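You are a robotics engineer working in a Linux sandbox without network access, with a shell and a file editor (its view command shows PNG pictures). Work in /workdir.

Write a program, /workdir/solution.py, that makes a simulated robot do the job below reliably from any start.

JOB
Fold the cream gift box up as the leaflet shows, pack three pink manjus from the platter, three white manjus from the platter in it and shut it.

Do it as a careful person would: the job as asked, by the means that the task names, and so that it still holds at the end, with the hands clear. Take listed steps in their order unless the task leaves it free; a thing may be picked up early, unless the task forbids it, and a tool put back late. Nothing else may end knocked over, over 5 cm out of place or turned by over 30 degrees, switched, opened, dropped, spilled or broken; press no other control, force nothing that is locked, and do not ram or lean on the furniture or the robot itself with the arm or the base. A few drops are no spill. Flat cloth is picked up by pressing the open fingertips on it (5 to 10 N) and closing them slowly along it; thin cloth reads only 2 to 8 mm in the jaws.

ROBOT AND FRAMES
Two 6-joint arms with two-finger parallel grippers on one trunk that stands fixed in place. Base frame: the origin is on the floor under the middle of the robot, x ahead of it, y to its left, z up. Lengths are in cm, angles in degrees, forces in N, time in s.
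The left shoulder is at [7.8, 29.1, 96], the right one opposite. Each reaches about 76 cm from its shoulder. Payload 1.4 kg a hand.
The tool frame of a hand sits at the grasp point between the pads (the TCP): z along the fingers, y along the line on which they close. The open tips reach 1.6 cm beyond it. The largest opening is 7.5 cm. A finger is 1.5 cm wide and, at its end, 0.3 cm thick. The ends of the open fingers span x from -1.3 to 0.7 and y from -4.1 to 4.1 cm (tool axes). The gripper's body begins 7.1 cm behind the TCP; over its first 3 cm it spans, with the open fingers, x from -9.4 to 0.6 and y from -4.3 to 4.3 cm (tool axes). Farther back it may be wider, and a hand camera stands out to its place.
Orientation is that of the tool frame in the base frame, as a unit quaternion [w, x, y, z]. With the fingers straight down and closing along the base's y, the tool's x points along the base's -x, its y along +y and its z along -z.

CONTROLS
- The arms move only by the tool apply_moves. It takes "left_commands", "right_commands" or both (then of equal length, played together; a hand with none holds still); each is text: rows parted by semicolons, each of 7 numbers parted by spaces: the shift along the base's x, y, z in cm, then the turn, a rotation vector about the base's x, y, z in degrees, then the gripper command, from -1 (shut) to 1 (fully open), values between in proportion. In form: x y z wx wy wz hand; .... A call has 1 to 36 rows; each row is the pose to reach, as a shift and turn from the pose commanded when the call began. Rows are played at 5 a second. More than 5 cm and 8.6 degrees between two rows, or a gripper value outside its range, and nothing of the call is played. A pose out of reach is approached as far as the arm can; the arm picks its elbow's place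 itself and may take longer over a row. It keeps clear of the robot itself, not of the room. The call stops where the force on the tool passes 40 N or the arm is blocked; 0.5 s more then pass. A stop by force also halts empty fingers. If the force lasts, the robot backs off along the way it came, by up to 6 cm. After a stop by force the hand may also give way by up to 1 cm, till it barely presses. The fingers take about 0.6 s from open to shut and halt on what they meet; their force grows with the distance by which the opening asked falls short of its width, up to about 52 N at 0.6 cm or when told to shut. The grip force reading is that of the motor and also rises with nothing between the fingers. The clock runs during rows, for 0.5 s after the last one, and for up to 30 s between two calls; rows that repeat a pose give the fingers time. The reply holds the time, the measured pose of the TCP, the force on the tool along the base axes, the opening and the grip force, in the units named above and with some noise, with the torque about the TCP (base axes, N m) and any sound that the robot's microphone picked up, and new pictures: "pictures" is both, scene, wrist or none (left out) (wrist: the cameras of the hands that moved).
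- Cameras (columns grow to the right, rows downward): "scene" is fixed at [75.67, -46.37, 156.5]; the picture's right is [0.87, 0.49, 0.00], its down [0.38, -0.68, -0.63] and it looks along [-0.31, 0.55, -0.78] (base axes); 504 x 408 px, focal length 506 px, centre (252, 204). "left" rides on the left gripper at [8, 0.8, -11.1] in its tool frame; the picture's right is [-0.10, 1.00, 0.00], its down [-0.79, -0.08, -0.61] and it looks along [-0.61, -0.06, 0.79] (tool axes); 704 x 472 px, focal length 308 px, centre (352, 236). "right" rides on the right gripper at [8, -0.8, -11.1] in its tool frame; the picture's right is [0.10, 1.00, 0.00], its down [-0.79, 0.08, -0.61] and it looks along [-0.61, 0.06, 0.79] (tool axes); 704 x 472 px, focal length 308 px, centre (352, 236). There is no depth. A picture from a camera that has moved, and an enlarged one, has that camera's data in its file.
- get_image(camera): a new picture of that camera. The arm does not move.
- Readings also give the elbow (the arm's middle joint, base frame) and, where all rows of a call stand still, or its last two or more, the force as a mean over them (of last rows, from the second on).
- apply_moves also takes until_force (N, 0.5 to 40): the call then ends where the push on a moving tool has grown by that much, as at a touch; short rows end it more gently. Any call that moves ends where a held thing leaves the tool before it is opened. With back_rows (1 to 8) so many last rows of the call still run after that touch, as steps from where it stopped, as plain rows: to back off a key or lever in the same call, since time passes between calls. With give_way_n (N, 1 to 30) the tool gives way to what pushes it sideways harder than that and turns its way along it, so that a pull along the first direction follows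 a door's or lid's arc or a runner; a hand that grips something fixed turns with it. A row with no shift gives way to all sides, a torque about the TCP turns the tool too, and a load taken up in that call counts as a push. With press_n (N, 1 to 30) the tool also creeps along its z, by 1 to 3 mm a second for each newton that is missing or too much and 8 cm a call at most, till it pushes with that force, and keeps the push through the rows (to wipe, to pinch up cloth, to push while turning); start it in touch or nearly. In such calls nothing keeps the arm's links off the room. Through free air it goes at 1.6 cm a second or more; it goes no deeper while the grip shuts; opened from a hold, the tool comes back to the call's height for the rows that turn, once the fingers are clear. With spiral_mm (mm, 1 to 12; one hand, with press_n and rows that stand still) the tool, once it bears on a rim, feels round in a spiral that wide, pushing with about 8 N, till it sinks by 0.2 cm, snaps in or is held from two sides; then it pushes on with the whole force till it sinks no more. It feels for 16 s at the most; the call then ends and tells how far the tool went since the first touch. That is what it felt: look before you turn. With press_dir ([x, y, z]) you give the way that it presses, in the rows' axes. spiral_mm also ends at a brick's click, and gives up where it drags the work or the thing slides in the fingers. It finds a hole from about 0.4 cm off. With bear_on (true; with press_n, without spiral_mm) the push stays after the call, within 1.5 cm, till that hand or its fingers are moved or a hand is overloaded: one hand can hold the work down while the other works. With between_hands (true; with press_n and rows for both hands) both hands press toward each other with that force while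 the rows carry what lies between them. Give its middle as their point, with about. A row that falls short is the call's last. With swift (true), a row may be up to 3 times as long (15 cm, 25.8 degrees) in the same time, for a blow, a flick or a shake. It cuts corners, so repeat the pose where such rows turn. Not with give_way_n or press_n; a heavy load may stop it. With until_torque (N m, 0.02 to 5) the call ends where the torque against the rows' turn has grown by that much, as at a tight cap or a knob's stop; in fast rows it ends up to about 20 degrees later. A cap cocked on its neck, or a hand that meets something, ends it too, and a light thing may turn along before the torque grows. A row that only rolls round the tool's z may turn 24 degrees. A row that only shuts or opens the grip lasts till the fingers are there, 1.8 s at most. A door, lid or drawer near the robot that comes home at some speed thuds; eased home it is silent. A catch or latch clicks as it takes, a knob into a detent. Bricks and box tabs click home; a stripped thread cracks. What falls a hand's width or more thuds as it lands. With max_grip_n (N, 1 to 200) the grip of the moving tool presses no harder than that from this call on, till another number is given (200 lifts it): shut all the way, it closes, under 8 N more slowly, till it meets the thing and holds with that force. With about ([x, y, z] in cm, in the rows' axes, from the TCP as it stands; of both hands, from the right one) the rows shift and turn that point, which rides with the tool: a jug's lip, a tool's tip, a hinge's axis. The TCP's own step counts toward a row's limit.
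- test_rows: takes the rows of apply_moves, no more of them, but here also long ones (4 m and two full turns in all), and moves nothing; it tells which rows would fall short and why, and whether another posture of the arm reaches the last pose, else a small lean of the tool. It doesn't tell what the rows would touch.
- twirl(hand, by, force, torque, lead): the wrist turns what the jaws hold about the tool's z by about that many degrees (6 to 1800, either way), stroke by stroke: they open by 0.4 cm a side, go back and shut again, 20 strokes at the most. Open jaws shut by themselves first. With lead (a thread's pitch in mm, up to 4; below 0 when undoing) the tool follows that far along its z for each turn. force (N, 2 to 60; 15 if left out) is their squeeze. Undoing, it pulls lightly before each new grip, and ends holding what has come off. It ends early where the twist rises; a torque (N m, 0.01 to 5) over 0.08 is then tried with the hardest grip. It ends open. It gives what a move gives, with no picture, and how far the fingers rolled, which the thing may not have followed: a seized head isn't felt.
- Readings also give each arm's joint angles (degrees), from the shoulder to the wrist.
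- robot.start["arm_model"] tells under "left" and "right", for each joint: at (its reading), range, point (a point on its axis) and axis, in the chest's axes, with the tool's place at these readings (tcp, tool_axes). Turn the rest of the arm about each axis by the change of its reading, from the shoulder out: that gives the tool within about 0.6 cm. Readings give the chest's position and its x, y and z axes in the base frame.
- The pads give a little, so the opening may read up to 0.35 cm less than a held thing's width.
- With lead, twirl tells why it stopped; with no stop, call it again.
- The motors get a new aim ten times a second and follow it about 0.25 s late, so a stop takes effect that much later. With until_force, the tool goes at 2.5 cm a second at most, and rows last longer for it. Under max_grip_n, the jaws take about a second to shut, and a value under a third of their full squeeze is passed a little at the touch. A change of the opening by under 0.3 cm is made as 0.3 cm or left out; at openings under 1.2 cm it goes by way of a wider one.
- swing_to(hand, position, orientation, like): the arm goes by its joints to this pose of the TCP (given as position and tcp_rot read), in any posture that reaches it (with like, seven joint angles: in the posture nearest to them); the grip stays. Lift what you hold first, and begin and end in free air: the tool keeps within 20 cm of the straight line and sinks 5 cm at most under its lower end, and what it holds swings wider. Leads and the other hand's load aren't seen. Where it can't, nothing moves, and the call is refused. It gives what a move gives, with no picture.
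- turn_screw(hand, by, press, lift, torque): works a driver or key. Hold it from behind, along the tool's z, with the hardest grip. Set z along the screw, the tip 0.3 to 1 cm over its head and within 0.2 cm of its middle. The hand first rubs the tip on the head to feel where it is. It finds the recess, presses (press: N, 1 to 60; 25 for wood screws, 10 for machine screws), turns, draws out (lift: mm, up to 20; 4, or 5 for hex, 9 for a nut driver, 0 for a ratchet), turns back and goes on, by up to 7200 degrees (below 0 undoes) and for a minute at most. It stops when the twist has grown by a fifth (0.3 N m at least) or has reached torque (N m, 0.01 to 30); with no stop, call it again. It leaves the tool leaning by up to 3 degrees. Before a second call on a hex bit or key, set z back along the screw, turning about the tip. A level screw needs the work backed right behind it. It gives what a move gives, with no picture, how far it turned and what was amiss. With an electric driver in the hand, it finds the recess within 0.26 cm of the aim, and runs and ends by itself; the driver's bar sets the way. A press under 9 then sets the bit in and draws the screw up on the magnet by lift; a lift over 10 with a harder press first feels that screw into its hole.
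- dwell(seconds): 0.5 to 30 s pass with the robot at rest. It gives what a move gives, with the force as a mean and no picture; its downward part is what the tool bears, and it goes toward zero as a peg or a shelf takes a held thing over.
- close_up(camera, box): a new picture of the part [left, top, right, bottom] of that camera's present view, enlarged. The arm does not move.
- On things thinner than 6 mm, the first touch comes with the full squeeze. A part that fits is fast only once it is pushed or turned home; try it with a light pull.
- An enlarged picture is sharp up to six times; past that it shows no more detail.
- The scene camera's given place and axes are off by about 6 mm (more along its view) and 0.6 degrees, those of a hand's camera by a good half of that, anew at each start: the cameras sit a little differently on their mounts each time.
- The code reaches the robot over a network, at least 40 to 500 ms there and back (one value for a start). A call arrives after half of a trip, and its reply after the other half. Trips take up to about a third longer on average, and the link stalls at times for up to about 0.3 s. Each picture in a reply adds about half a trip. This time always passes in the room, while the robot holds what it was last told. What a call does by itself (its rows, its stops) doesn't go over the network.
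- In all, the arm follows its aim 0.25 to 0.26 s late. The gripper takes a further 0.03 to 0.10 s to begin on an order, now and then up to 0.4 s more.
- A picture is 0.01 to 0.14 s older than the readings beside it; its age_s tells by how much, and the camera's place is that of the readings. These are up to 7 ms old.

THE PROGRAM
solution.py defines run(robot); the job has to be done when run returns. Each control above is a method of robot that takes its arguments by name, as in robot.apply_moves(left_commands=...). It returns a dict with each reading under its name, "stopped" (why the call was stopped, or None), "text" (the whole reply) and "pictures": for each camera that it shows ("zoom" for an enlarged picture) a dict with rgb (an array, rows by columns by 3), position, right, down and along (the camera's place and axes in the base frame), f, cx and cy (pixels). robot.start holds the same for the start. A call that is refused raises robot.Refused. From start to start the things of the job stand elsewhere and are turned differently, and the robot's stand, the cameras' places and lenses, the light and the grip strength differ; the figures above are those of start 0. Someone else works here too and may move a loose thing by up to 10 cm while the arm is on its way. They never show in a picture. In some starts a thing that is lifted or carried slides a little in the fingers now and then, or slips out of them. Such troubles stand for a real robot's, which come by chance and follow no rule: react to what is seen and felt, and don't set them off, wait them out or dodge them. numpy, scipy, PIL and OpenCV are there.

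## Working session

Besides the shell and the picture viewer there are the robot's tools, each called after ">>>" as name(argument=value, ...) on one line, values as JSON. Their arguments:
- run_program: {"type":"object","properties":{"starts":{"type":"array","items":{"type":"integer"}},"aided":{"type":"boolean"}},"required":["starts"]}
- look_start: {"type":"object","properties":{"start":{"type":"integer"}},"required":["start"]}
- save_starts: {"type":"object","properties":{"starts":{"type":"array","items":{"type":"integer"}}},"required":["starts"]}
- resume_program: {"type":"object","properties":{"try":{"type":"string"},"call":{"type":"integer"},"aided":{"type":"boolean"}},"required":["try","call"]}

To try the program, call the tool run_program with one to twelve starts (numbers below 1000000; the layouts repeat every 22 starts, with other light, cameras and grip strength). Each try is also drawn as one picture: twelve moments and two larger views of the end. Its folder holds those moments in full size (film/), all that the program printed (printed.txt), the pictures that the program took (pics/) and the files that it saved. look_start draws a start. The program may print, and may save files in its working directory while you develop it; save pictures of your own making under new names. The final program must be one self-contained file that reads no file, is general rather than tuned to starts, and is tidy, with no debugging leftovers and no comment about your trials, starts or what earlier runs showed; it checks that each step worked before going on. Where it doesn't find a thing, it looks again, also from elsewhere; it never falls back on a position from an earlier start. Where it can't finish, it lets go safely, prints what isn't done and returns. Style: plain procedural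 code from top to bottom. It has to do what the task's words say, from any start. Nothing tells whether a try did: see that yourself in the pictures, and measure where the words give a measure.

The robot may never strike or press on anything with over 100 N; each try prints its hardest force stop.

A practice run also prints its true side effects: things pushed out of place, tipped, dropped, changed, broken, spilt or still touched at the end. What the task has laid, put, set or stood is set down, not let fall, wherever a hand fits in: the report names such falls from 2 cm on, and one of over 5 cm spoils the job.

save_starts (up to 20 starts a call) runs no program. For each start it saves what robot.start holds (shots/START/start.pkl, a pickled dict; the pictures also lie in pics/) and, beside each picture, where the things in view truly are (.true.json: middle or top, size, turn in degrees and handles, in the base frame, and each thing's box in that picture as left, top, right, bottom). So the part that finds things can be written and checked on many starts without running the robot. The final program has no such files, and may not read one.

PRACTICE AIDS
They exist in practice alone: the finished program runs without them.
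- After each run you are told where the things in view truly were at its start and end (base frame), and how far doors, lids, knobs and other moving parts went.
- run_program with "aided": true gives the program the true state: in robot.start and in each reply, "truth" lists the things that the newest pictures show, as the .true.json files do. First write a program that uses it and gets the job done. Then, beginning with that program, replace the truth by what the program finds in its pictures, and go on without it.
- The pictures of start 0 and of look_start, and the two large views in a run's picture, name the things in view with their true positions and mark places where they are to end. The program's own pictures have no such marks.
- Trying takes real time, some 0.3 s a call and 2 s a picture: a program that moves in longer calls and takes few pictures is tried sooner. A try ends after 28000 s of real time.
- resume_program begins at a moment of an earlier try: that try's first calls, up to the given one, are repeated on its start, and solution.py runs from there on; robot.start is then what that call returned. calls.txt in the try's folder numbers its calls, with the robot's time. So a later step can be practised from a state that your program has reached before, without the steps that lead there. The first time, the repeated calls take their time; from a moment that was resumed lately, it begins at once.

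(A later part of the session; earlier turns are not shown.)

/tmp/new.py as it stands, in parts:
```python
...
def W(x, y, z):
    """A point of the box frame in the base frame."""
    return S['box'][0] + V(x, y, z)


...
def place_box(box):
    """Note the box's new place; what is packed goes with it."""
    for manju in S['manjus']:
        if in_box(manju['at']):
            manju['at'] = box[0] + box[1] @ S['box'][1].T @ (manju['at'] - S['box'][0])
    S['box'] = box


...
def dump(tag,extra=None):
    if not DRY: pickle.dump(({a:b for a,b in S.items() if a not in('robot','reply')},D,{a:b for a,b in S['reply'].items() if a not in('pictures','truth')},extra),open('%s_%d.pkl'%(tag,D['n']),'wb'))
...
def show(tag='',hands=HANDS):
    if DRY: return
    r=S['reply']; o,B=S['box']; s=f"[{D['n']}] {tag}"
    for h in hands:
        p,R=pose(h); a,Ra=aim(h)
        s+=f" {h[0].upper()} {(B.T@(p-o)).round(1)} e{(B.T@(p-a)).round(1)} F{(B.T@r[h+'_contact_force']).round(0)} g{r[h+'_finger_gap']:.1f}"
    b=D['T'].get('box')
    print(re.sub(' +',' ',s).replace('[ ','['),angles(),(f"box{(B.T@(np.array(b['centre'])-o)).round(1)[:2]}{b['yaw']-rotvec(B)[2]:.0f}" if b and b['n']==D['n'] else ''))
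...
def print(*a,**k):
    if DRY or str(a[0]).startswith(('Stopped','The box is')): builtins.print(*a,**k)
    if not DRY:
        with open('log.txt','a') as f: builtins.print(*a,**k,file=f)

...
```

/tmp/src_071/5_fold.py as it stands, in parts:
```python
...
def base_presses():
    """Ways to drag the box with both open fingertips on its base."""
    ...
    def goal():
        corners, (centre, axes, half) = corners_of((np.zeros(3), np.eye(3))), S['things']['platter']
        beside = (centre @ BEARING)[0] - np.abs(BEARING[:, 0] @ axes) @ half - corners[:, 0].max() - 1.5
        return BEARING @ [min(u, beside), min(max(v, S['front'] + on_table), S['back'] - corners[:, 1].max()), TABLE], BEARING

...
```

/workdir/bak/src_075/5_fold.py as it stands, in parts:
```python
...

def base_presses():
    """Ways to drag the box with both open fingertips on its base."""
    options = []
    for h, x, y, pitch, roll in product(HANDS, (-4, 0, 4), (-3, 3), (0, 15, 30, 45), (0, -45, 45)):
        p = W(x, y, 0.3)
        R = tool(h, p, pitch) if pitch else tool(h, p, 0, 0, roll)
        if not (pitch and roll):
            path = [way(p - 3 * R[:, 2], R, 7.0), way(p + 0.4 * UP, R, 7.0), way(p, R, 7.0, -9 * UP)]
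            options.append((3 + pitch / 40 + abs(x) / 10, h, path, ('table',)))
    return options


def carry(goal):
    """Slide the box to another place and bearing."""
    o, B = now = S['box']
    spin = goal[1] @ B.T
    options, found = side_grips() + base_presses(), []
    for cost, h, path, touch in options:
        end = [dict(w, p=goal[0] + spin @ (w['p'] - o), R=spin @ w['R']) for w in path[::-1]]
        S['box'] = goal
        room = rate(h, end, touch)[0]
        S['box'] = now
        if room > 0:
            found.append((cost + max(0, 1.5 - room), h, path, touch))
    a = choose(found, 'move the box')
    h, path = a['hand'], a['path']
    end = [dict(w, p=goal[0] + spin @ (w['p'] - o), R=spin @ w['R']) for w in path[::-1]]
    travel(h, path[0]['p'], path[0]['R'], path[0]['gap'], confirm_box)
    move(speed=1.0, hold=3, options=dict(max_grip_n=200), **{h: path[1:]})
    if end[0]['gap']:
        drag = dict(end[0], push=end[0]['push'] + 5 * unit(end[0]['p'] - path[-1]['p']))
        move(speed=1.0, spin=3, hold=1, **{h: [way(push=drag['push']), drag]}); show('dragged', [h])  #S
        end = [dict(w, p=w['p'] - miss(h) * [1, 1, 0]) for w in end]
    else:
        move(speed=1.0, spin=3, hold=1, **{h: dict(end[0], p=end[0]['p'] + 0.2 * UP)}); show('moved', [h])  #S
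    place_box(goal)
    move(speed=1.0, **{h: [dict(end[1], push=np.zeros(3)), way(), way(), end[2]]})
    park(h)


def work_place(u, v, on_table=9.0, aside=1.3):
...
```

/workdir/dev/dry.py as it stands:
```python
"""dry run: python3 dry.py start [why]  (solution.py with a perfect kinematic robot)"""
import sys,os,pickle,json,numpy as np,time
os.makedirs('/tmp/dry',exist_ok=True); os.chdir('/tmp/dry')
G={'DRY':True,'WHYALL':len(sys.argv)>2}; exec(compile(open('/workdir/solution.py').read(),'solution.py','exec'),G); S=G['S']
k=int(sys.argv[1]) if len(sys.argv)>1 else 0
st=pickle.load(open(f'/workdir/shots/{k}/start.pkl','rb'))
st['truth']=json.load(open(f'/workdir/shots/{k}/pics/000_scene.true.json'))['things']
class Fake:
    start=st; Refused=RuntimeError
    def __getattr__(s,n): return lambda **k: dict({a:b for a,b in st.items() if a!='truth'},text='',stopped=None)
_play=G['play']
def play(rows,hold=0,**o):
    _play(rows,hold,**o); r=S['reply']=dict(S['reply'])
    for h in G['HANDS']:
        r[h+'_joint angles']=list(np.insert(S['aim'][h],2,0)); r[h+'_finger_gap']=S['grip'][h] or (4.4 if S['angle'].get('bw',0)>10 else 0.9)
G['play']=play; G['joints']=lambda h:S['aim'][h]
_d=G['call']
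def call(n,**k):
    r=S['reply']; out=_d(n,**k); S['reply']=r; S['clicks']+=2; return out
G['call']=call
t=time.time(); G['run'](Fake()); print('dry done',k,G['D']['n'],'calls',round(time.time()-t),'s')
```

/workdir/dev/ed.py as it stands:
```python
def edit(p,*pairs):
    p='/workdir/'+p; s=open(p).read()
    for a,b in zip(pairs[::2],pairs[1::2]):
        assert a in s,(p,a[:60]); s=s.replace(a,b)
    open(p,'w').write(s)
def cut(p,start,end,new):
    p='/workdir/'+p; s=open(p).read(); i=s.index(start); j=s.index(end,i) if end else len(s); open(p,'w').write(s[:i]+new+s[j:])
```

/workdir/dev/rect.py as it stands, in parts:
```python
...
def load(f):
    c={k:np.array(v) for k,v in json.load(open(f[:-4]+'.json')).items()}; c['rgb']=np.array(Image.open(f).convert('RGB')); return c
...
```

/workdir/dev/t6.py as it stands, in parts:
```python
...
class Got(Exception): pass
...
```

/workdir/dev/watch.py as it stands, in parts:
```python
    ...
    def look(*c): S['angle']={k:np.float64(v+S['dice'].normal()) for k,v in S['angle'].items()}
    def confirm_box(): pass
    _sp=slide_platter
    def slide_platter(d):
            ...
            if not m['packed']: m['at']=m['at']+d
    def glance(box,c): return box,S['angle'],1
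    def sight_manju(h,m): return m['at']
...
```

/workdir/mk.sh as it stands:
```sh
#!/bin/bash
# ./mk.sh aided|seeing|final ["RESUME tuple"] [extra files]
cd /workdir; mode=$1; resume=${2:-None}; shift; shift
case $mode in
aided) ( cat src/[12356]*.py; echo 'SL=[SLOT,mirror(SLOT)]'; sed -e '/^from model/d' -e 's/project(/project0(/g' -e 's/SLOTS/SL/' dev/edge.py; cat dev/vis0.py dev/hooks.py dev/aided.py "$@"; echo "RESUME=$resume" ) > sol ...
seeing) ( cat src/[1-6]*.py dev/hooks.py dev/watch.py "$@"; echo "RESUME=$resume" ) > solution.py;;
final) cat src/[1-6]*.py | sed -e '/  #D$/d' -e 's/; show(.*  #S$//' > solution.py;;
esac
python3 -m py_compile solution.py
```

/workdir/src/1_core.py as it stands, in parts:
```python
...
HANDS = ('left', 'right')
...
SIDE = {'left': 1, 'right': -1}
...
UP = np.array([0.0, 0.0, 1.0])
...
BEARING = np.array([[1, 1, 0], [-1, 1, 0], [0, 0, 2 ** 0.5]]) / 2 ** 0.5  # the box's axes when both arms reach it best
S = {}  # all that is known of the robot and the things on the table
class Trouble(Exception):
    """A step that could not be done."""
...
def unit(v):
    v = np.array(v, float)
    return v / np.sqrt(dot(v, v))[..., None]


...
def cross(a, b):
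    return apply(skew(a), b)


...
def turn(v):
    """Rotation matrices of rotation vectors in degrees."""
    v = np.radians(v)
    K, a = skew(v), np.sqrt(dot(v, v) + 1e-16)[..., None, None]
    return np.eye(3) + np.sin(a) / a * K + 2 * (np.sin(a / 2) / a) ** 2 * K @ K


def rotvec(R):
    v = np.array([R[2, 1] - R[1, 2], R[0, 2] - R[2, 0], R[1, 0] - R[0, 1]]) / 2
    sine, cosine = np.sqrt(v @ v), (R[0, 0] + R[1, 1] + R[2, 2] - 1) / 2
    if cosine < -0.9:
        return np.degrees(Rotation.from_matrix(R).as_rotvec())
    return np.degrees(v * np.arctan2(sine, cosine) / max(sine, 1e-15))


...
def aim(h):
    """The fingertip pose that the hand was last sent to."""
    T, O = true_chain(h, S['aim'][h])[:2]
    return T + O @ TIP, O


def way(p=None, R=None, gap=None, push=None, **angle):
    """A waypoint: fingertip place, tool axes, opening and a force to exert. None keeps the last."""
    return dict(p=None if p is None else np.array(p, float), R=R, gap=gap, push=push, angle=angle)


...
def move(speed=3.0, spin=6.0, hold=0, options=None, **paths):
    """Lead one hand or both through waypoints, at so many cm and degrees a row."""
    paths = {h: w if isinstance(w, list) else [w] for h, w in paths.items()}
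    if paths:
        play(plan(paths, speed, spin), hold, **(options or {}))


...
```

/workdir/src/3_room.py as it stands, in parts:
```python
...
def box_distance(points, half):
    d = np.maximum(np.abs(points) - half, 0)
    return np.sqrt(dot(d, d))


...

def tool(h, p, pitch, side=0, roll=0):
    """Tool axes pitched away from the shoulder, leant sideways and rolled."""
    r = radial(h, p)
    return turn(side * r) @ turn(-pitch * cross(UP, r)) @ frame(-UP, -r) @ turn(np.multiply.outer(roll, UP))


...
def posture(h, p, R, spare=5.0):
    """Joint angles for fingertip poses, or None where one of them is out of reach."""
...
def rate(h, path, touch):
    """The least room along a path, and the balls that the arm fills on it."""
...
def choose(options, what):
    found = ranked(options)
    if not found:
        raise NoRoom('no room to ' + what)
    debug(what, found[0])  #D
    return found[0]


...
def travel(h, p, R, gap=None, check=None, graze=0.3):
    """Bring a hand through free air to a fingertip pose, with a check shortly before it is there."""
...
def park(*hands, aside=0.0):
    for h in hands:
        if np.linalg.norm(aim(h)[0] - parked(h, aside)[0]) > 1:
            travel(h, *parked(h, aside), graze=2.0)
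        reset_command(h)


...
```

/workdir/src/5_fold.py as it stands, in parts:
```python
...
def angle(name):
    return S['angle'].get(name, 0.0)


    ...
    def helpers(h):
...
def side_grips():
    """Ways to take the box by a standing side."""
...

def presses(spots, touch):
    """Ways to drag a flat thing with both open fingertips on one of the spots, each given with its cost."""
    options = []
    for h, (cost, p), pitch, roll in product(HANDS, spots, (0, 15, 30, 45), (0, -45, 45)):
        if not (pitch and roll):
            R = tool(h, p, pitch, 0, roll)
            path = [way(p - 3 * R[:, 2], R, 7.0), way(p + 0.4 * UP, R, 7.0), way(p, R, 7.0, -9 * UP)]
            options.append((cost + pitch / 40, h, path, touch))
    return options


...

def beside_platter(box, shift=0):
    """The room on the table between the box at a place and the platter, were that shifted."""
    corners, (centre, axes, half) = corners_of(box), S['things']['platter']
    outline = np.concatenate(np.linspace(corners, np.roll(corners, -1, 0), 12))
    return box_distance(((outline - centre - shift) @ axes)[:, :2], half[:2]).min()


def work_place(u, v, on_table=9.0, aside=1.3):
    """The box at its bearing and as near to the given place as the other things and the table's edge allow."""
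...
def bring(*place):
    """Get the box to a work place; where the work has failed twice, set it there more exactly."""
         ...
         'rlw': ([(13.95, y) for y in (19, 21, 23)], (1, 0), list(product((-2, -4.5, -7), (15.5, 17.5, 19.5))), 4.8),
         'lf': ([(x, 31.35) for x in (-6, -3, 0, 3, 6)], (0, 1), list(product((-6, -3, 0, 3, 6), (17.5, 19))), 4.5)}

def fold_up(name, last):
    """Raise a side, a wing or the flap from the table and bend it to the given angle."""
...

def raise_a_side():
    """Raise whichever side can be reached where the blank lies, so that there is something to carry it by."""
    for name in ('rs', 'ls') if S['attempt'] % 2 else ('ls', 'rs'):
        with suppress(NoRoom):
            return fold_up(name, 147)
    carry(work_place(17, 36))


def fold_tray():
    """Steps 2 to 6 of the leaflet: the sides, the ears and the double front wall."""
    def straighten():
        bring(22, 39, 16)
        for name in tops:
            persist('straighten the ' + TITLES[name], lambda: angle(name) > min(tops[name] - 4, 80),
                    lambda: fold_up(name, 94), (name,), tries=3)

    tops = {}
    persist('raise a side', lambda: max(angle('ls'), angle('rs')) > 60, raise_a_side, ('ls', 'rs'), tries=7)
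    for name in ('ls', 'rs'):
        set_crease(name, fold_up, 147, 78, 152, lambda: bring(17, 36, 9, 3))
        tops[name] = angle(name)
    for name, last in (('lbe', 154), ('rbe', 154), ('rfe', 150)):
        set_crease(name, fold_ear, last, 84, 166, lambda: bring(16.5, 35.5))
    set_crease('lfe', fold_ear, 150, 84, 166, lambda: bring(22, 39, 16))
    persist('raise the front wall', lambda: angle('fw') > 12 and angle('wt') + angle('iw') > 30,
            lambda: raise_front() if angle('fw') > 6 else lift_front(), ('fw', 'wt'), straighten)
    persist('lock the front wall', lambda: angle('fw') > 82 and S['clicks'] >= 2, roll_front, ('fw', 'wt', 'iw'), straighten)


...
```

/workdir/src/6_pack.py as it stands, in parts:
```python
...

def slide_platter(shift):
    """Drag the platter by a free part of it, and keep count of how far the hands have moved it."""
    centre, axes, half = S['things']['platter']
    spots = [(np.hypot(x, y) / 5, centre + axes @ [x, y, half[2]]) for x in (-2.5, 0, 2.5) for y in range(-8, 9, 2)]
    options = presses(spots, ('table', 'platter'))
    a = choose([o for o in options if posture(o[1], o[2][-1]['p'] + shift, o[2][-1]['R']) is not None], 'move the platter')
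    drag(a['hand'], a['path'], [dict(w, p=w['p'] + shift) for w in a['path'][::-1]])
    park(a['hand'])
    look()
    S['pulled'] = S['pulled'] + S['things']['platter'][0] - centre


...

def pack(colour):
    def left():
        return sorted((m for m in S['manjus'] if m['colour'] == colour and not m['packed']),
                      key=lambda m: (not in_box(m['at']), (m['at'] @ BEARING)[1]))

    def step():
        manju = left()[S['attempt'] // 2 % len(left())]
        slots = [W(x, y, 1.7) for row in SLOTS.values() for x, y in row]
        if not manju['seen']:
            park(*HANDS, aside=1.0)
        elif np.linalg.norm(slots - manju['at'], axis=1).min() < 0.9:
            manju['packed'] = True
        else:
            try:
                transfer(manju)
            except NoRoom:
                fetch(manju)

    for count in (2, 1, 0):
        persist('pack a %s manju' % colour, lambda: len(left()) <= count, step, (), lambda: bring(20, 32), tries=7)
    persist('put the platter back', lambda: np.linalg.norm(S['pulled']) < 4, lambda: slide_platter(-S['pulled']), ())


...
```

View /workdir/runs/079_start3/film.png

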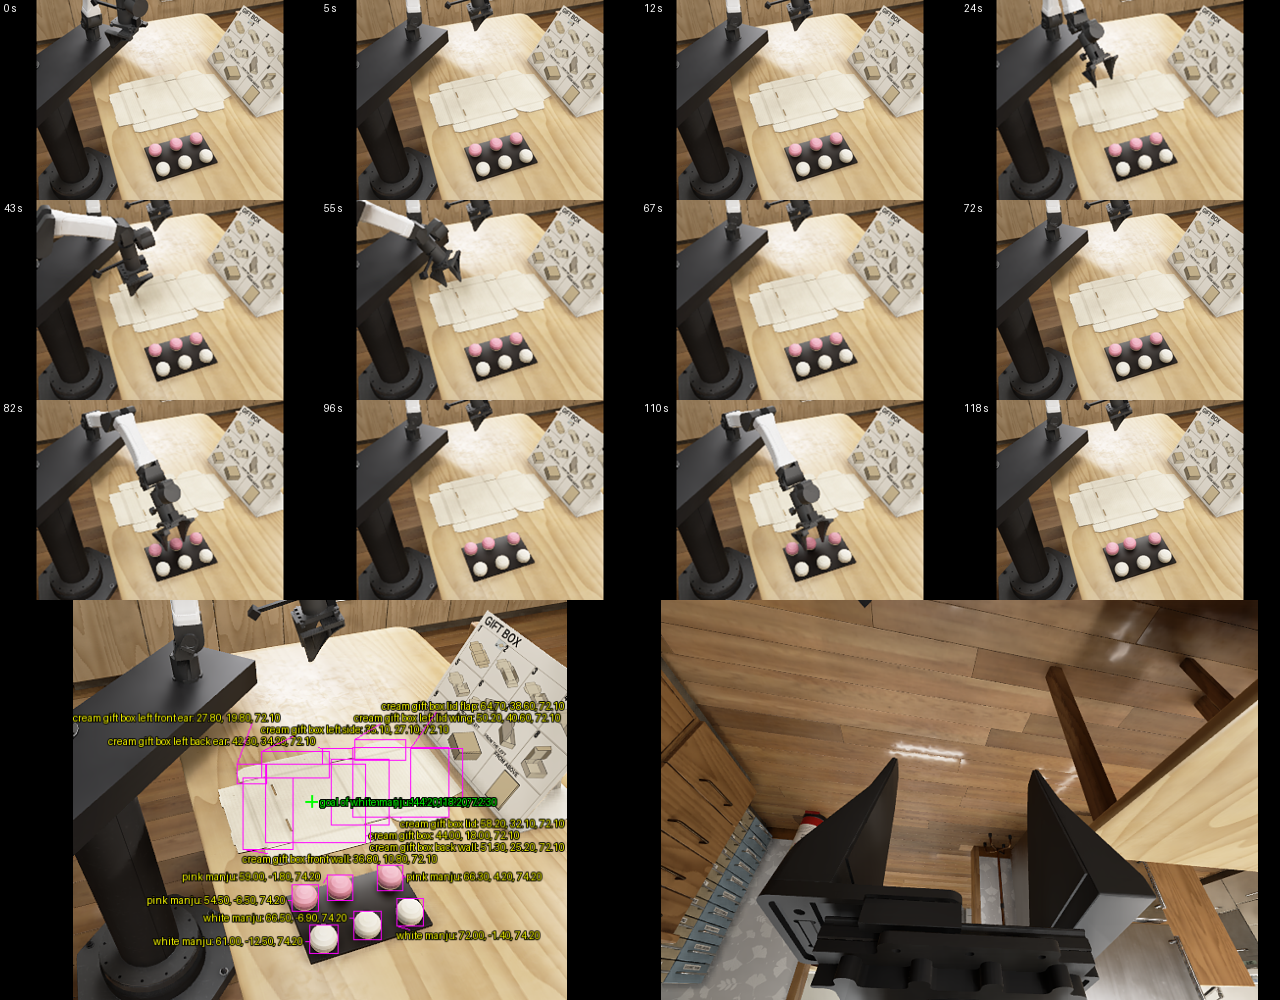

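```bash
cd /workdir; cat > /tmp/e.py <<'EOF'
from ed import *
cut('src/5_fold.py', 'def presses(', 'def beside_platter(', '''def base_presses():
    """Ways to drag the box with both open fingertips on its base."""
    options = []
    for h, x, y, pitch, roll in product(HANDS, (-4, 0, 4), (-3, 3), (0, 15, 30, 45), (0, -45, 45)):
        if not (pitch and roll):
            p = W(x, y, 0.3)
            R = tool(h, p, pitch, 0, roll)
            path = [way(p - 3 * R[:, 2], R, 7.0), way(p + 0.4 * UP, R, 7.0), way(p, R, 7.0, -9 * UP)]
            options.append((3 + pitch / 40 + abs(x) / 10 + (y < 0) / 2, h, path, ('table',)))
    return options


def carry(goal):
    """Slide the box to another place and bearing. Fingertips on its base slip, and take it only part of the way."""
    def at_goal(path):
        return [dict(w, p=goal[0] + spin @ (w['p'] - now[0]), R=spin @ w['R']) for w in path[::-1]]

    now, found = S['box'], []
    spin = goal[1] @ now[1].T
    for cost, h, path, touch in side_grips() + base_presses():
        S['box'] = goal
        room = rate(h, at_goal(path), touch)[0]
        S['box'] = now
        if room > 0:
            found.append((cost + max(0, 1.5 - room), h, path, touch))
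    a = choose(found, 'move the box')
    h, path, end = a['hand'], a['path'], at_goal(a['path'])
    travel(h, path[0]['p'], path[0]['R'], path[0]['gap'], confirm_box)
    move(speed=1.0, hold=3, options=dict(max_grip_n=200), **{h: path[1:]})
    if end[0]['gap']:
        lead = end[0]['push'] + 4 * unit(end[0]['p'] - path[-1]['p'])
        move(speed=1.0, spin=3, hold=1, **{h: [way(push=lead), dict(end[0], push=lead)]}); show('dragged', [h])  #S
        place_box((0.6 * goal[0] + 0.4 * now[0], turn(0.3 * rotvec(spin)) @ now[1]))
    else:
        move(speed=1.0, spin=3, hold=1, **{h: dict(end[0], p=end[0]['p'] + 0.2 * UP)}); show('moved', [h])  #S
        place_box(goal)
    move(speed=1.0, **{h: [dict(end[1], push=np.zeros(3)), way(), way(), end[2]]})
    park(h)


''')
cut('src/5_fold.py', 'def raise_a_side(', 'def fold_tray(', '''def raise_a_side():
    """Raise a side where the blank lies, so that there is something to carry it by; drag a far blank nearer first."""
    far = S['attempt'] < 3 and max(from_shoulder(h, S['box'][0]) for h in HANDS) > 58.5
    for name in () if far else ('rs', 'ls') if S['attempt'] == 4 else ('ls', 'rs'):
        with suppress(NoRoom):
            return fold_up(name, 147)
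    carry(work_place(17, 36, 9, 2))


''')
edit('src/3_room.py', '''def tool(h, p''', '''def from_shoulder(h, p):
    return np.linalg.norm(p[:2] - [6, SIDE[h] * 30])


def tool(h, p''')
cut('src/6_pack.py', 'def slide_platter(', 'def pack(', '''def rim_pushes(shift, cost):
    """Ways to push the platter along one of its axes with shut fingers at its rim."""
    centre, axes, half = S['things']['platter']
    ahead, options = unit(shift), []
    for h, offset, pitch, side, roll in product(HANDS, np.arange(-3, 4) * 1.5, (0, 15, 30, 40, 47), (-15, 0, 15), (-45, 0, 45)):
        p = centre - (np.abs(ahead @ axes) @ half + 0.4) * ahead + offset * cross(UP, ahead)
        R = tool(h, p, pitch, side, roll)
        path = [way(p - 1.6 * ahead + z * UP, R, 0.0, -force * UP) for z, force in ((4, 0), (0.5, 0), (-0.1, 2))]
        if posture(h, p + shift, R) is not None:
            path.append(way(p - 0.1 * UP, R, 0.0, 2.5 * ahead - 2 * UP))
            options.append((cost + abs(offset) / 3 + pitch / 60 + abs(side) / 40 + abs(roll) / 200, h, path, ('table', 'platter')))
    return options


def push_platter(length, cost):
    """Push the platter along the best of its axes, and keep count of how far the hands have moved it."""
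    centre, axes, _ = S['things']['platter']
    shifts = [length * d for d in (*axes.T[:2], *-axes.T[:2]) if cost(length * d) < -1]
    shifts = [d for d in shifts if beside_platter(S['box'], d) > 0.5 and ((centre + d) @ BEARING)[1] > S['front'] + 8]
    a = choose([option for d in shifts for option in rim_pushes(d, cost(d))], 'move the platter')
    h, path = a['hand'], a['path']
    ahead = unit(path[3]['p'] - path[2]['p'])
    travel(h, path[0]['p'], path[0]['R'], 0.0)
    move(speed=0.7, hold=1, **{h: path[1:] + [way(path[3]['p'] + length * ahead)]}); show('pushed', [h])  #S
    move(speed=1.0, **{h: [way(aim(h)[0] - 1.5 * ahead, push=np.zeros(3)), way(path[0]['p'] + length * ahead)]})
    park(h)
    S['things']['platter'] = centre + length * ahead, *S['things']['platter'][1:]
    look()
    S['pushed'] = S['pushed'] + S['things']['platter'][0] - centre


def fetch(manju):
    """Bring the platter a little nearer for a manju on it that lies too far away."""
    def distance(shift):
        return min(from_shoulder(h, manju['at'] + shift) for h in HANDS)

    centre, axes, half = S['things']['platter']
    if distance(0) < 62 or box_distance((manju['at'] - centre) @ axes, half) > 2:
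        raise Trouble('there is no room for a hand at the manju')
    push_platter(3.0, lambda shift: distance(shift) - distance(0))


def put_platter_back():
    away = np.linalg.norm(S['pushed'])
    push_platter(np.abs(S['pushed'] @ S['things']['platter'][1]).max(), lambda shift: np.linalg.norm(S['pushed'] + shift) - away)


''')
edit('src/6_pack.py', "lambda: np.linalg.norm(S['pulled']) < 4, lambda: slide_platter(-S['pulled']), ())", "lambda: np.linalg.norm(S['pushed']) < 4.2, put_platter_back, ())")
edit('src/1_core.py', "pulled=", "pushed=")
cut('dev/watch.py', "    _sp=slide_platter", "    def glance(box,c)", """    _sp=push_platter
    def push_platter(*a):
        c=S['things']['platter'][0]; _sp(*a); d=S['things']['platter'][0]-c
        for m in S['manjus']:
            if not m['packed']: m['at']=m['at']+d
""")
EOF
cd dev; PYTHONPATH=. python3 /tmp/e.py; cd ..;  ./mk.sh seeing; cd dev; (OMP_NUM_THREADS=1 timeout 550 python3 dry.py 18 > /tmp/d18.txt 2>&1 &  OMP_NUM_THREADS=1 timeout 550 python3 dry.py 3 > /tmp/d3.txt 2>&1; wait); for k in 3 18; do head -8 /tmp/d$k.txt | cut -c1-150; echo ...;  tail -9 /tmp/d$k.txt | cut -c1-150; done
```

```text
front 20.320620433565946 true 18.520687775351064 back 75.19062043356594
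views left 5
views right 5
 > move the box l c3.0 base8.5 p[0. 3. 3.] z[0. 0.] 
 > fold the left side l c0.0 robot4.2 p[-13. 0. 3.] z[0.1 0. ] r c1.0 base5.5 p[3. 0. 0.] z[-0.3 0.4] ap1.6
 > move the box l c0.0 lbe1.5 p[-10. 3. 7.] z[0. 0.] 
 > fold the right side r c0.5 manjus6.0 p[13. -6. 3.] z[-0.1 0. ] l c0.6 ls0.1 p[-6. -5. 0.] z[0.3 0.1] ap0.7
 > fold the left back ear l c0.0 bw2.6 p[-11. 11. 7.] z[0.1 -0. ] r c0.6 rfe2.9 p[5. -10. 0.] z[-0. 0.3] ap1.8
...
 > pack r c0.4 manjus3.8 p[32. 3. 7.] z[0.3 0.5] r c0.7 lbe0.8 p[-6. 3. 7.] z[-0.5 0.3] 
 > pack r c0.5 manjus4.1 p[32. 11. 7.] z[0.3 0.6] r c0.6 manjus0.4 p[6. 3. 7.] z[0.3 0.5] 
 > move the platter r c-1.0 table1.4 p[37. 11. 4.] z[0.3 0.7] 
 > move the platter r c-1.9 table3.4 p[34. 11. 4.] z[0.3 0.6] 
 > pack l c1.0 platter1.1 p[26. 19. 7.] z[0.6 0.5] l c1.3 iw-0.0 p[-6. -3. 7.] z[-0.1 0.6] 
 > move the platter r c-5.3 rs1.7 p[13. 11. 4.] z[0.1 0.5] 
 > shut the lid l c1.1 rbe2.2 p[2. 28. 10.] z[0.5 -0.2] r c1.1 robot1.6 p[1. -10. 7.] z[-0.2 0.6] ap1.6
The box is folded, packed and shut.
dry done 3 353 calls 77 s
front 25.293115109017066 true 23.505790582716223 back 82.6649529771725
views left 5
views right 5
 > move the box l c3.0 bw8.5 p[0. 3. 3.] z[0. 0.] 
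 > move the box l c3.1 base8.5 p[-0. 3. 3.] z[0. 0.] 
 > fold the left side l c0.0 robot2.5 p[-13. -0. 3.] z[0.1 -0. ] r c0.8 iw6.6 p[6. 0. 0.] z[-0.3 0.4] ap2.3
 > move the box l c0.0 lbe1.5 p[-10. 3. 7.] z[0. 0.] 
 > fold the right side r c0.5 manjus3.5 p[13. -6. 3.] z[-0.1 0. ] l c0.6 ls0.1 p[-6. -5. 0.] z[0.3 0.1] ap0.7
...
 > move the box l c0.0 base2.9 p[10. 3. 7.] z[0. 0.] 
 > fold the left front ear l c0.0 robot2.1 p[-11. -11. 7.] z[0.1 -0. ] r c1.3 rfe1.5 p[5. -10. 0.] z[-0.2 0.4] ap1.8
 > lift the front r c1.0 rs1.6 p[8. -15. 3.] z[-0.1 0. ] l c0.9 lbe0.5 p[-2. -6. 0.] z[0.1 -0.5] ap0.7
Trying to raise the front wall: no room to raise the front
Trying to raise the front wall: no room to raise the front
Trying to raise the front wall: no room to raise the front
Trying to raise the front wall: no room to raise the front
Stopped: could not raise the front wall. Not done: fold the tray; fold the back wall, the wings and the flap; pack the pink manjus; pack the white man
dry done 18 147 calls 59 s
```

```bash
cd /workdir; cat > /tmp/e.py <<'EOF'
from ed import *
edit('src/6_pack.py', "push_platter(3.0,", "push_platter(3.8,", "S['pushed']) < 4.2", "S['pushed']) < 4.4")
EOF
cd dev; PYTHONPATH=. python3 /tmp/e.py; cd ..;  ./mk.sh seeing; cd dev; OPS="raise roll lift" OMP_NUM_THREADS=1 python3 t6.py 18 22,41.3 20,41.3 18,41.3 22,40 22,39 17.5,39 17.5,41 24,41.3 22,37.5 2>&1 | tail -9; grep -n 'move the box\|ear' /tmp/d18.txt | cut -c1-150
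```

```text
22,41.3  lift:r1.0/1.5 l0.9/0.7 ap0.7; raise:r1.0/1.5 l0.8/1.5 ap0.9; roll:r0.0/1.5 l1.3/1.5 ap1.5;
20,41.3  lift:r1.0/1.5 l0.9/0.6 ap0.8; raise:r1.0/1.5 l0.8/1.5 ap0.9; roll:r0.0/1.5 l1.1/1.3 ap1.8;
18,41.3  lift:r1.0/1.5 l0.9/0.5 ap0.8; raise:r1.0/1.5 l0.8/1.5 ap0.8; roll:r0.0/1.5 l1.1/1.5 ap1.8;
22,40  lift:r1.0/1.5 l0.9/0.7 ap0.8; raise:r0.3/1.5 l1.7/1.5 ap3.4; roll:r0.0/1.5 l1.3/1.5 ap1.6;
22,39  lift:r1.0/1.5 l0.9/0.7 ap0.7; raise:r0.3/1.5 l1.7/1.5 ap3.5; roll:r0.0/1.5 l1.3/1.5 ap1.7;
17.5,39  lift:r1.0/1.5 l0.9/0.7 ap0.7; raise:r0.3/1.5 l1.7/1.5 ap3.3; roll:r0.0/1.5 l1.1/1.3 ap2.0;
17.5,41  lift:r1.0/1.5 l0.9/0.5 ap0.8; raise:r0.3/1.5 l1.6/1.5 ap3.7; roll:r0.0/1.5 l1.1/1.5 ap1.9;
24,41.3  lift:r1.0/1.5 l0.9/0.7 ap0.7; raise:r1.2/1.5 l0.8/0.3 ap1.0; roll:r0.0/1.5 l1.3/1.5 ap1.7;
22,37.5  lift:r1.0/1.5 l0.9/0.7 ap0.6; raise:r0.0/1.5 l1.7/1.5 ap3.6; roll:r0.0/1.5 l1.3/1.5 ap1.8;
4: > move the box l c3.0 bw8.5 p[0. 3. 3.] z[0. 0.] 
5: > move the box l c3.1 base8.5 p[-0. 3. 3.] z[0. 0.] 
7: > move the box l c0.0 lbe1.5 p[-10. 3. 7.] z[0. 0.] 
9: > fold the left back ear l c0.0 bw2.6 p[-11. 11. 7.] z[0.1 -0. ] r c0.6 rfe3.0 p[5. -10. 0.] z[-0. 0.3] ap1.8
10: > fold the right back ear l c1.7 rlw2.5 p[11. 13. 7.] z[-0.1 0. ] r c0.9 robot1.7 p[0. -10. 0.] z[-0.1 0.4] ap2.8
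11: > fold the right front ear r c3.0 fw2.6 p[11. -13. 7.] z[-0.1 0. ] l c0.4 rbe3.2 p[-0. 10. 0.] z[0. 0.] ap5.5
12: > fold the right front ear r c0.4 base2.8 p[8. -9. 7.] z[-0.1 0. ] l c0.4 lbe1.8 p[-6. 10. 0.] z[0. 0.] ap2.4
13: > move the box l c0.0 base2.9 p[10. 3. 7.] z[0. 0.] 
14: > fold the left front ear l c0.0 robot2.1 p[-11. -11. 7.] z[0.1 -0. ] r c1.3 rfe1.5 p[5. -10. 0.] z[-0.2 0.4] ap1.8
```

```bash
cd /workdir; cat > /tmp/x.py <<'EOF'

_rf=raise_front
def raise_front():
    print({k:round(v) for k,v in S['angle'].items()}, S['box'][0]@BEARING); pickle.dump(({k:S[k] for k in ('box','angle')}),open('/tmp/st.pkl','wb'))
    try: _rf()
    except Trouble as t: print(t); raise SystemExit
EOF
./mk.sh seeing None /tmp/x.py; cd dev; OMP_NUM_THREADS=1 timeout 550 python3 dry.py 18 why 2>&1 | tail -5 | cut -c1-250
```

```text
 > move the box l c0.0 base2.9 p[10. 3. 7.] z[0. 0.] 
 > fold the left front ear l c0.0 robot2.1 p[-11. -11. 7.] z[0.1 -0. ] r c1.3 rfe1.5 p[5. -10. 0.] z[-0.2 0.4] ap1.8
 > lift the front r c1.0 rs1.6 p[8. -15. 3.] z[-0.1 0. ] l c0.9 lbe0.5 p[-2. -6. 0.] z[0.1 -0.5] ap0.7
{'ls': 86, 'rs': 84, 'lbe': 92, 'rbe': 89, 'rfe': 91, 'lfe': 90, 'fw': 10} [21.5  42.04 72.  ]
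no room to raise the front
```

```bash
cd /workdir; ./mk.sh seeing; cd dev; cat > /tmp/t.py <<'EOF'
import sys
sys.argv=['x','18']
exec(open('/workdir/dev/t6.py').read().split("base=dict")[0])
st_=pickle.load(open('/tmp/st.pkl','rb'))
cp=G['choose_pair']
def choose_pair(options,helpers,what,extra=None):
    A=G['ranked'](options); print(len(options),len(A),[(a['hand'][0],round(a['cost'],1),round(a['room'],1),a['why'][1]) for a in A[:8]])
    from collections import Counter
    c=Counter()
    for cost,h,path,touch in options:
        G['WHY'][0]=(0,'reach'); r,_=G['rate'](h,path,touch); c[h[0]+':'+G['WHY'][0][1]+(':ok' if r>-0.3 else '')]+=1
    print(c)
    for a in A[:4]:
        Bs=G['ranked'](helpers(G['OTHER'][a['hand']]),keep=600)
        ap=[G['apart'](a['balls'],b['balls'][:,-3:]).min() for b in Bs]; print(len(Bs),max(ap+[-99]))
    raise Got('')
G['choose_pair']=choose_pair
for v in (42.04,41.3,43):
    S['box']=G['BEARING']@[21.5,v,72],G['BEARING']; S['angle']=dict(st_['angle'])
    try: G['raise_front']()
    except Got: pass
EOF
OMP_NUM_THREADS=1 python3 /tmp/t.py
```

```text
108 26 [('l', 0.0, 1.5, 'rfe'), ('l', 0.2, 1.5, 'lfe'), ('l', 0.2, 1.5, 'rfe'), ('l', 0.3, 1.5, 'rfe'), ('l', 0.3, 1.5, 'rfe'), ('l', 0.5, 1.5, 'lfe'), ('l', 0.5, 1.5, 'rfe'), ('l', 0.5, 1.5, 'lfe')]
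Counter({'r:reach': 54, 'l:reach': 28, 'l:rfe:ok': 17, 'l:lfe:ok': 9})
124 -6.2056959772286735
124 -6.11275051997886
124 -5.724657150867159
124 -6.224122640120639
108 29 [('l', 0.0, 1.5, 'rfe'), ('l', 0.2, 1.5, 'lfe'), ('l', 0.2, 1.5, 'rfe'), ('l', 0.3, 1.5, 'rfe'), ('l', 0.3, 1.5, 'rfe'), ('l', 0.5, 1.5, 'lfe'), ('l', 0.5, 1.5, 'rfe'), ('l', 0.5, 1.5, 'lfe')]
Counter({'r:reach': 52, 'l:reach': 27, 'l:rfe:ok': 18, 'l:lfe:ok': 9, 'r:lfe:ok': 1, 'r:rfe:ok': 1})
133 -6.413806334198836
133 -6.161119076152975
133 -5.864923392747986
133 -6.413806334198836
108 26 [('l', 0.0, 1.5, 'rfe'), ('l', 0.2, 1.5, 'lfe'), ('l', 0.2, 1.5, 'rfe'), ('l', 0.3, 1.5, 'rfe'), ('l', 0.3, 1.5, 'rfe'), ('l', 0.5, 1.5, 'lfe'), ('l', 0.5, 1.5, 'rfe'), ('l', 0.5, 1.5, 'lfe')]
Counter({'r:reach': 54, 'l:reach': 28, 'l:rfe:ok': 17, 'l:lfe:ok': 9})
90 -5.892693325822254
90 -6.115629699294431
90 -6.164600640949148
90 -6.2643441963110185
```

```bash
cd /workdir; cat > /tmp/e.py <<'EOF'
from ed import *
edit('src/5_fold.py', """        bring(22, 39, 16)
        for name in tops""", """        bring(22, 39, 9 if angle('fw') > 6 else 16)
        for name in tops""")
EOF
cd dev; PYTHONPATH=. python3 /tmp/e.py; cd ..;  ./mk.sh seeing; cd dev; cat > alldry.sh <<'EOF'
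#!/bin/bash
# alldry.sh starts... : dry runs, two at a time; prints troubles and the last line
cd /workdir/dev; printf '%s\n' "$@" | xargs -P2 -I{} sh -c 'OMP_NUM_THREADS=1 python3 dry.py {} > /tmp/d{}.txt 2>&1'
for k in "$@"; do echo "$k: $(grep -c 'move the box' /tmp/d$k.txt) moves, $(grep -c 'move the platter' /tmp/d$k.txt) platter, $(grep -c 'ear' /tmp/d$k.txt) ears; $(tail -2 /tmp/d$k.txt | head -1 | cut -c1-100)"; grep -h 'Trying\|lack\|While' /tmp/d$k.txt | sort | uniq -c | cut -c1-120; grep -h 'ap-' /tmp/d$k.txt | cut -c1-140; done
EOF
chmod +x alldry.sh; timeout 570 ./alldry.sh 18 3 6 7 20 21 2 16 0 1
```

```text
18: 7 moves, 1 platter, 5 ears; The box is folded, packed and shut.
 > fold the tuck flap l c0.0 lf7.0 p[-6. 29. 3.] z[0. -0.1] r c2.4 rbe-0.2 p[-3. 17. 0.] z[-0.2 0.7] ap-0.2
3: 5 moves, 1 platter, 5 ears; The box is folded, packed and shut.
 > fold the tuck flap l c0.0 lf7.0 p[-3. 29. 3.] z[0. -0.1] r c1.6 rbe0.9 p[-0. 17. 0.] z[-0.1 0.6] ap-0.2
6: 6 moves, 0 platter, 5 ears; The box is folded, packed and shut.
 > fold the tuck flap l c0.0 lf7.0 p[-3. 29. 3.] z[0. -0.1] r c1.6 rbe0.3 p[-0. 17. 0.] z[-0.1 0.6] ap-0.2
7: 5 moves, 0 platter, 5 ears; The box is folded, packed and shut.
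 > fold the tuck flap l c0.0 leaflet5.9 p[-3. 29. 3.] z[0. -0.1] r c1.6 rbe0.7 p[-0. 17. 0.] z[-0.1 0.6] ap-0.2
20: 7 moves, 0 platter, 6 ears; The box is folded, packed and shut.
 > fold the tuck flap l c0.0 lf7.0 p[-3. 29. 3.] z[0. -0.1] r c1.6 rbe1.1 p[-0. 17. 0.] z[-0.1 0.6] ap-0.2
21: 6 moves, 0 platter, 6 ears; The box is folded, packed and shut.
 > fold the tuck flap l c0.0 lf7.0 p[-3. 29. 3.] z[0. -0.1] r c1.6 rbe1.1 p[-0. 17. 0.] z[-0.1 0.6] ap-0.2
2: 4 moves, 0 platter, 5 ears; The box is folded, packed and shut.
 > fold the tuck flap l c0.0 lf7.0 p[-3. 29. 3.] z[0. -0.1] r c1.6 rbe0.8 p[-0. 17. 0.] z[-0.1 0.6] ap-0.2
16: 4 moves, 0 platter, 5 ears; The box is folded, packed and shut.
 > fold the tuck flap l c0.0 lf7.0 p[-3. 29. 3.] z[0. -0.1] r c1.6 rbe0.2 p[-0. 17. 0.] z[-0.1 0.6] ap-0.2
0: 4 moves, 0 platter, 5 ears; The box is folded, packed and shut.
 > fold the tuck flap l c0.0 lf7.0 p[-3. 29. 3.] z[0. -0.1] r c1.6 rbe0.7 p[-0. 17. 0.] z[-0.1 0.6] ap-0.2
1: 4 moves, 0 platter, 5 ears; The box is folded, packed and shut.
 > fold the tuck flap l c0.0 lf7.0 p[-3. 29. 3.] z[0. -0.1] r c1.6 rbe0.4 p[-0. 17. 0.] z[-0.1 0.6] ap-0.2
```

```bash
cd /workdir; cat > /tmp/e.py <<'EOF'
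from ed import *
edit('src/5_fold.py', "list(product((-6, -3, 0, 3, 6), (17.5, 19))), 4.5)}", "list(product((-6, -3, 0, 3, 6), (16, 17.5, 19))), 4.5)}")
EOF
cd dev; PYTHONPATH=. python3 /tmp/e.py; cd ..;  ./mk.sh seeing; cd dev; timeout 570 ./alldry.sh 18 0; grep -h 'tuck flap' /tmp/d0.txt /tmp/d18.txt; cd ..; cp -r src bak/src_080
```

```text
18: 7 moves, 1 platter, 5 ears; The box is folded, packed and shut.
 > fold the tuck flap l c0.0 lf7.0 p[-0. 29. 3.] z[0. -0.1] r c2.3 rbe0.0 p[-0. 16. 0.] z[-0.5 0.5] ap-0.2
0: 4 moves, 0 platter, 5 ears; The box is folded, packed and shut.
 > fold the tuck flap l c0.0 lf7.0 p[-3. 29. 3.] z[0. -0.1] r c1.6 rbe0.9 p[-3. 16. 0.] z[-0.2 0.5] ap-0.2
 > fold the tuck flap l c0.0 lf7.0 p[-3. 29. 3.] z[0. -0.1] r c1.6 rbe0.9 p[-3. 16. 0.] z[-0.2 0.5] ap-0.2
 > fold the tuck flap l c0.0 lf7.0 p[-0. 29. 3.] z[0. -0.1] r c2.3 rbe0.0 p[-0. 16. 0.] z[-0.5 0.5] ap-0.2
```

```bash
cd /workdir; cat > /tmp/e.py <<'EOF'
from ed import *
edit('src/5_fold.py', "(16, 17.5, 19))), 4.5)}", "(17.5, 19))), 4.5)}")
EOF
cd dev; PYTHONPATH=. python3 /tmp/e.py; cd ..;  ./mk.sh seeing; rm -r bak/src_080; cp -r src bak/src_080
```

```text
(no output)
```

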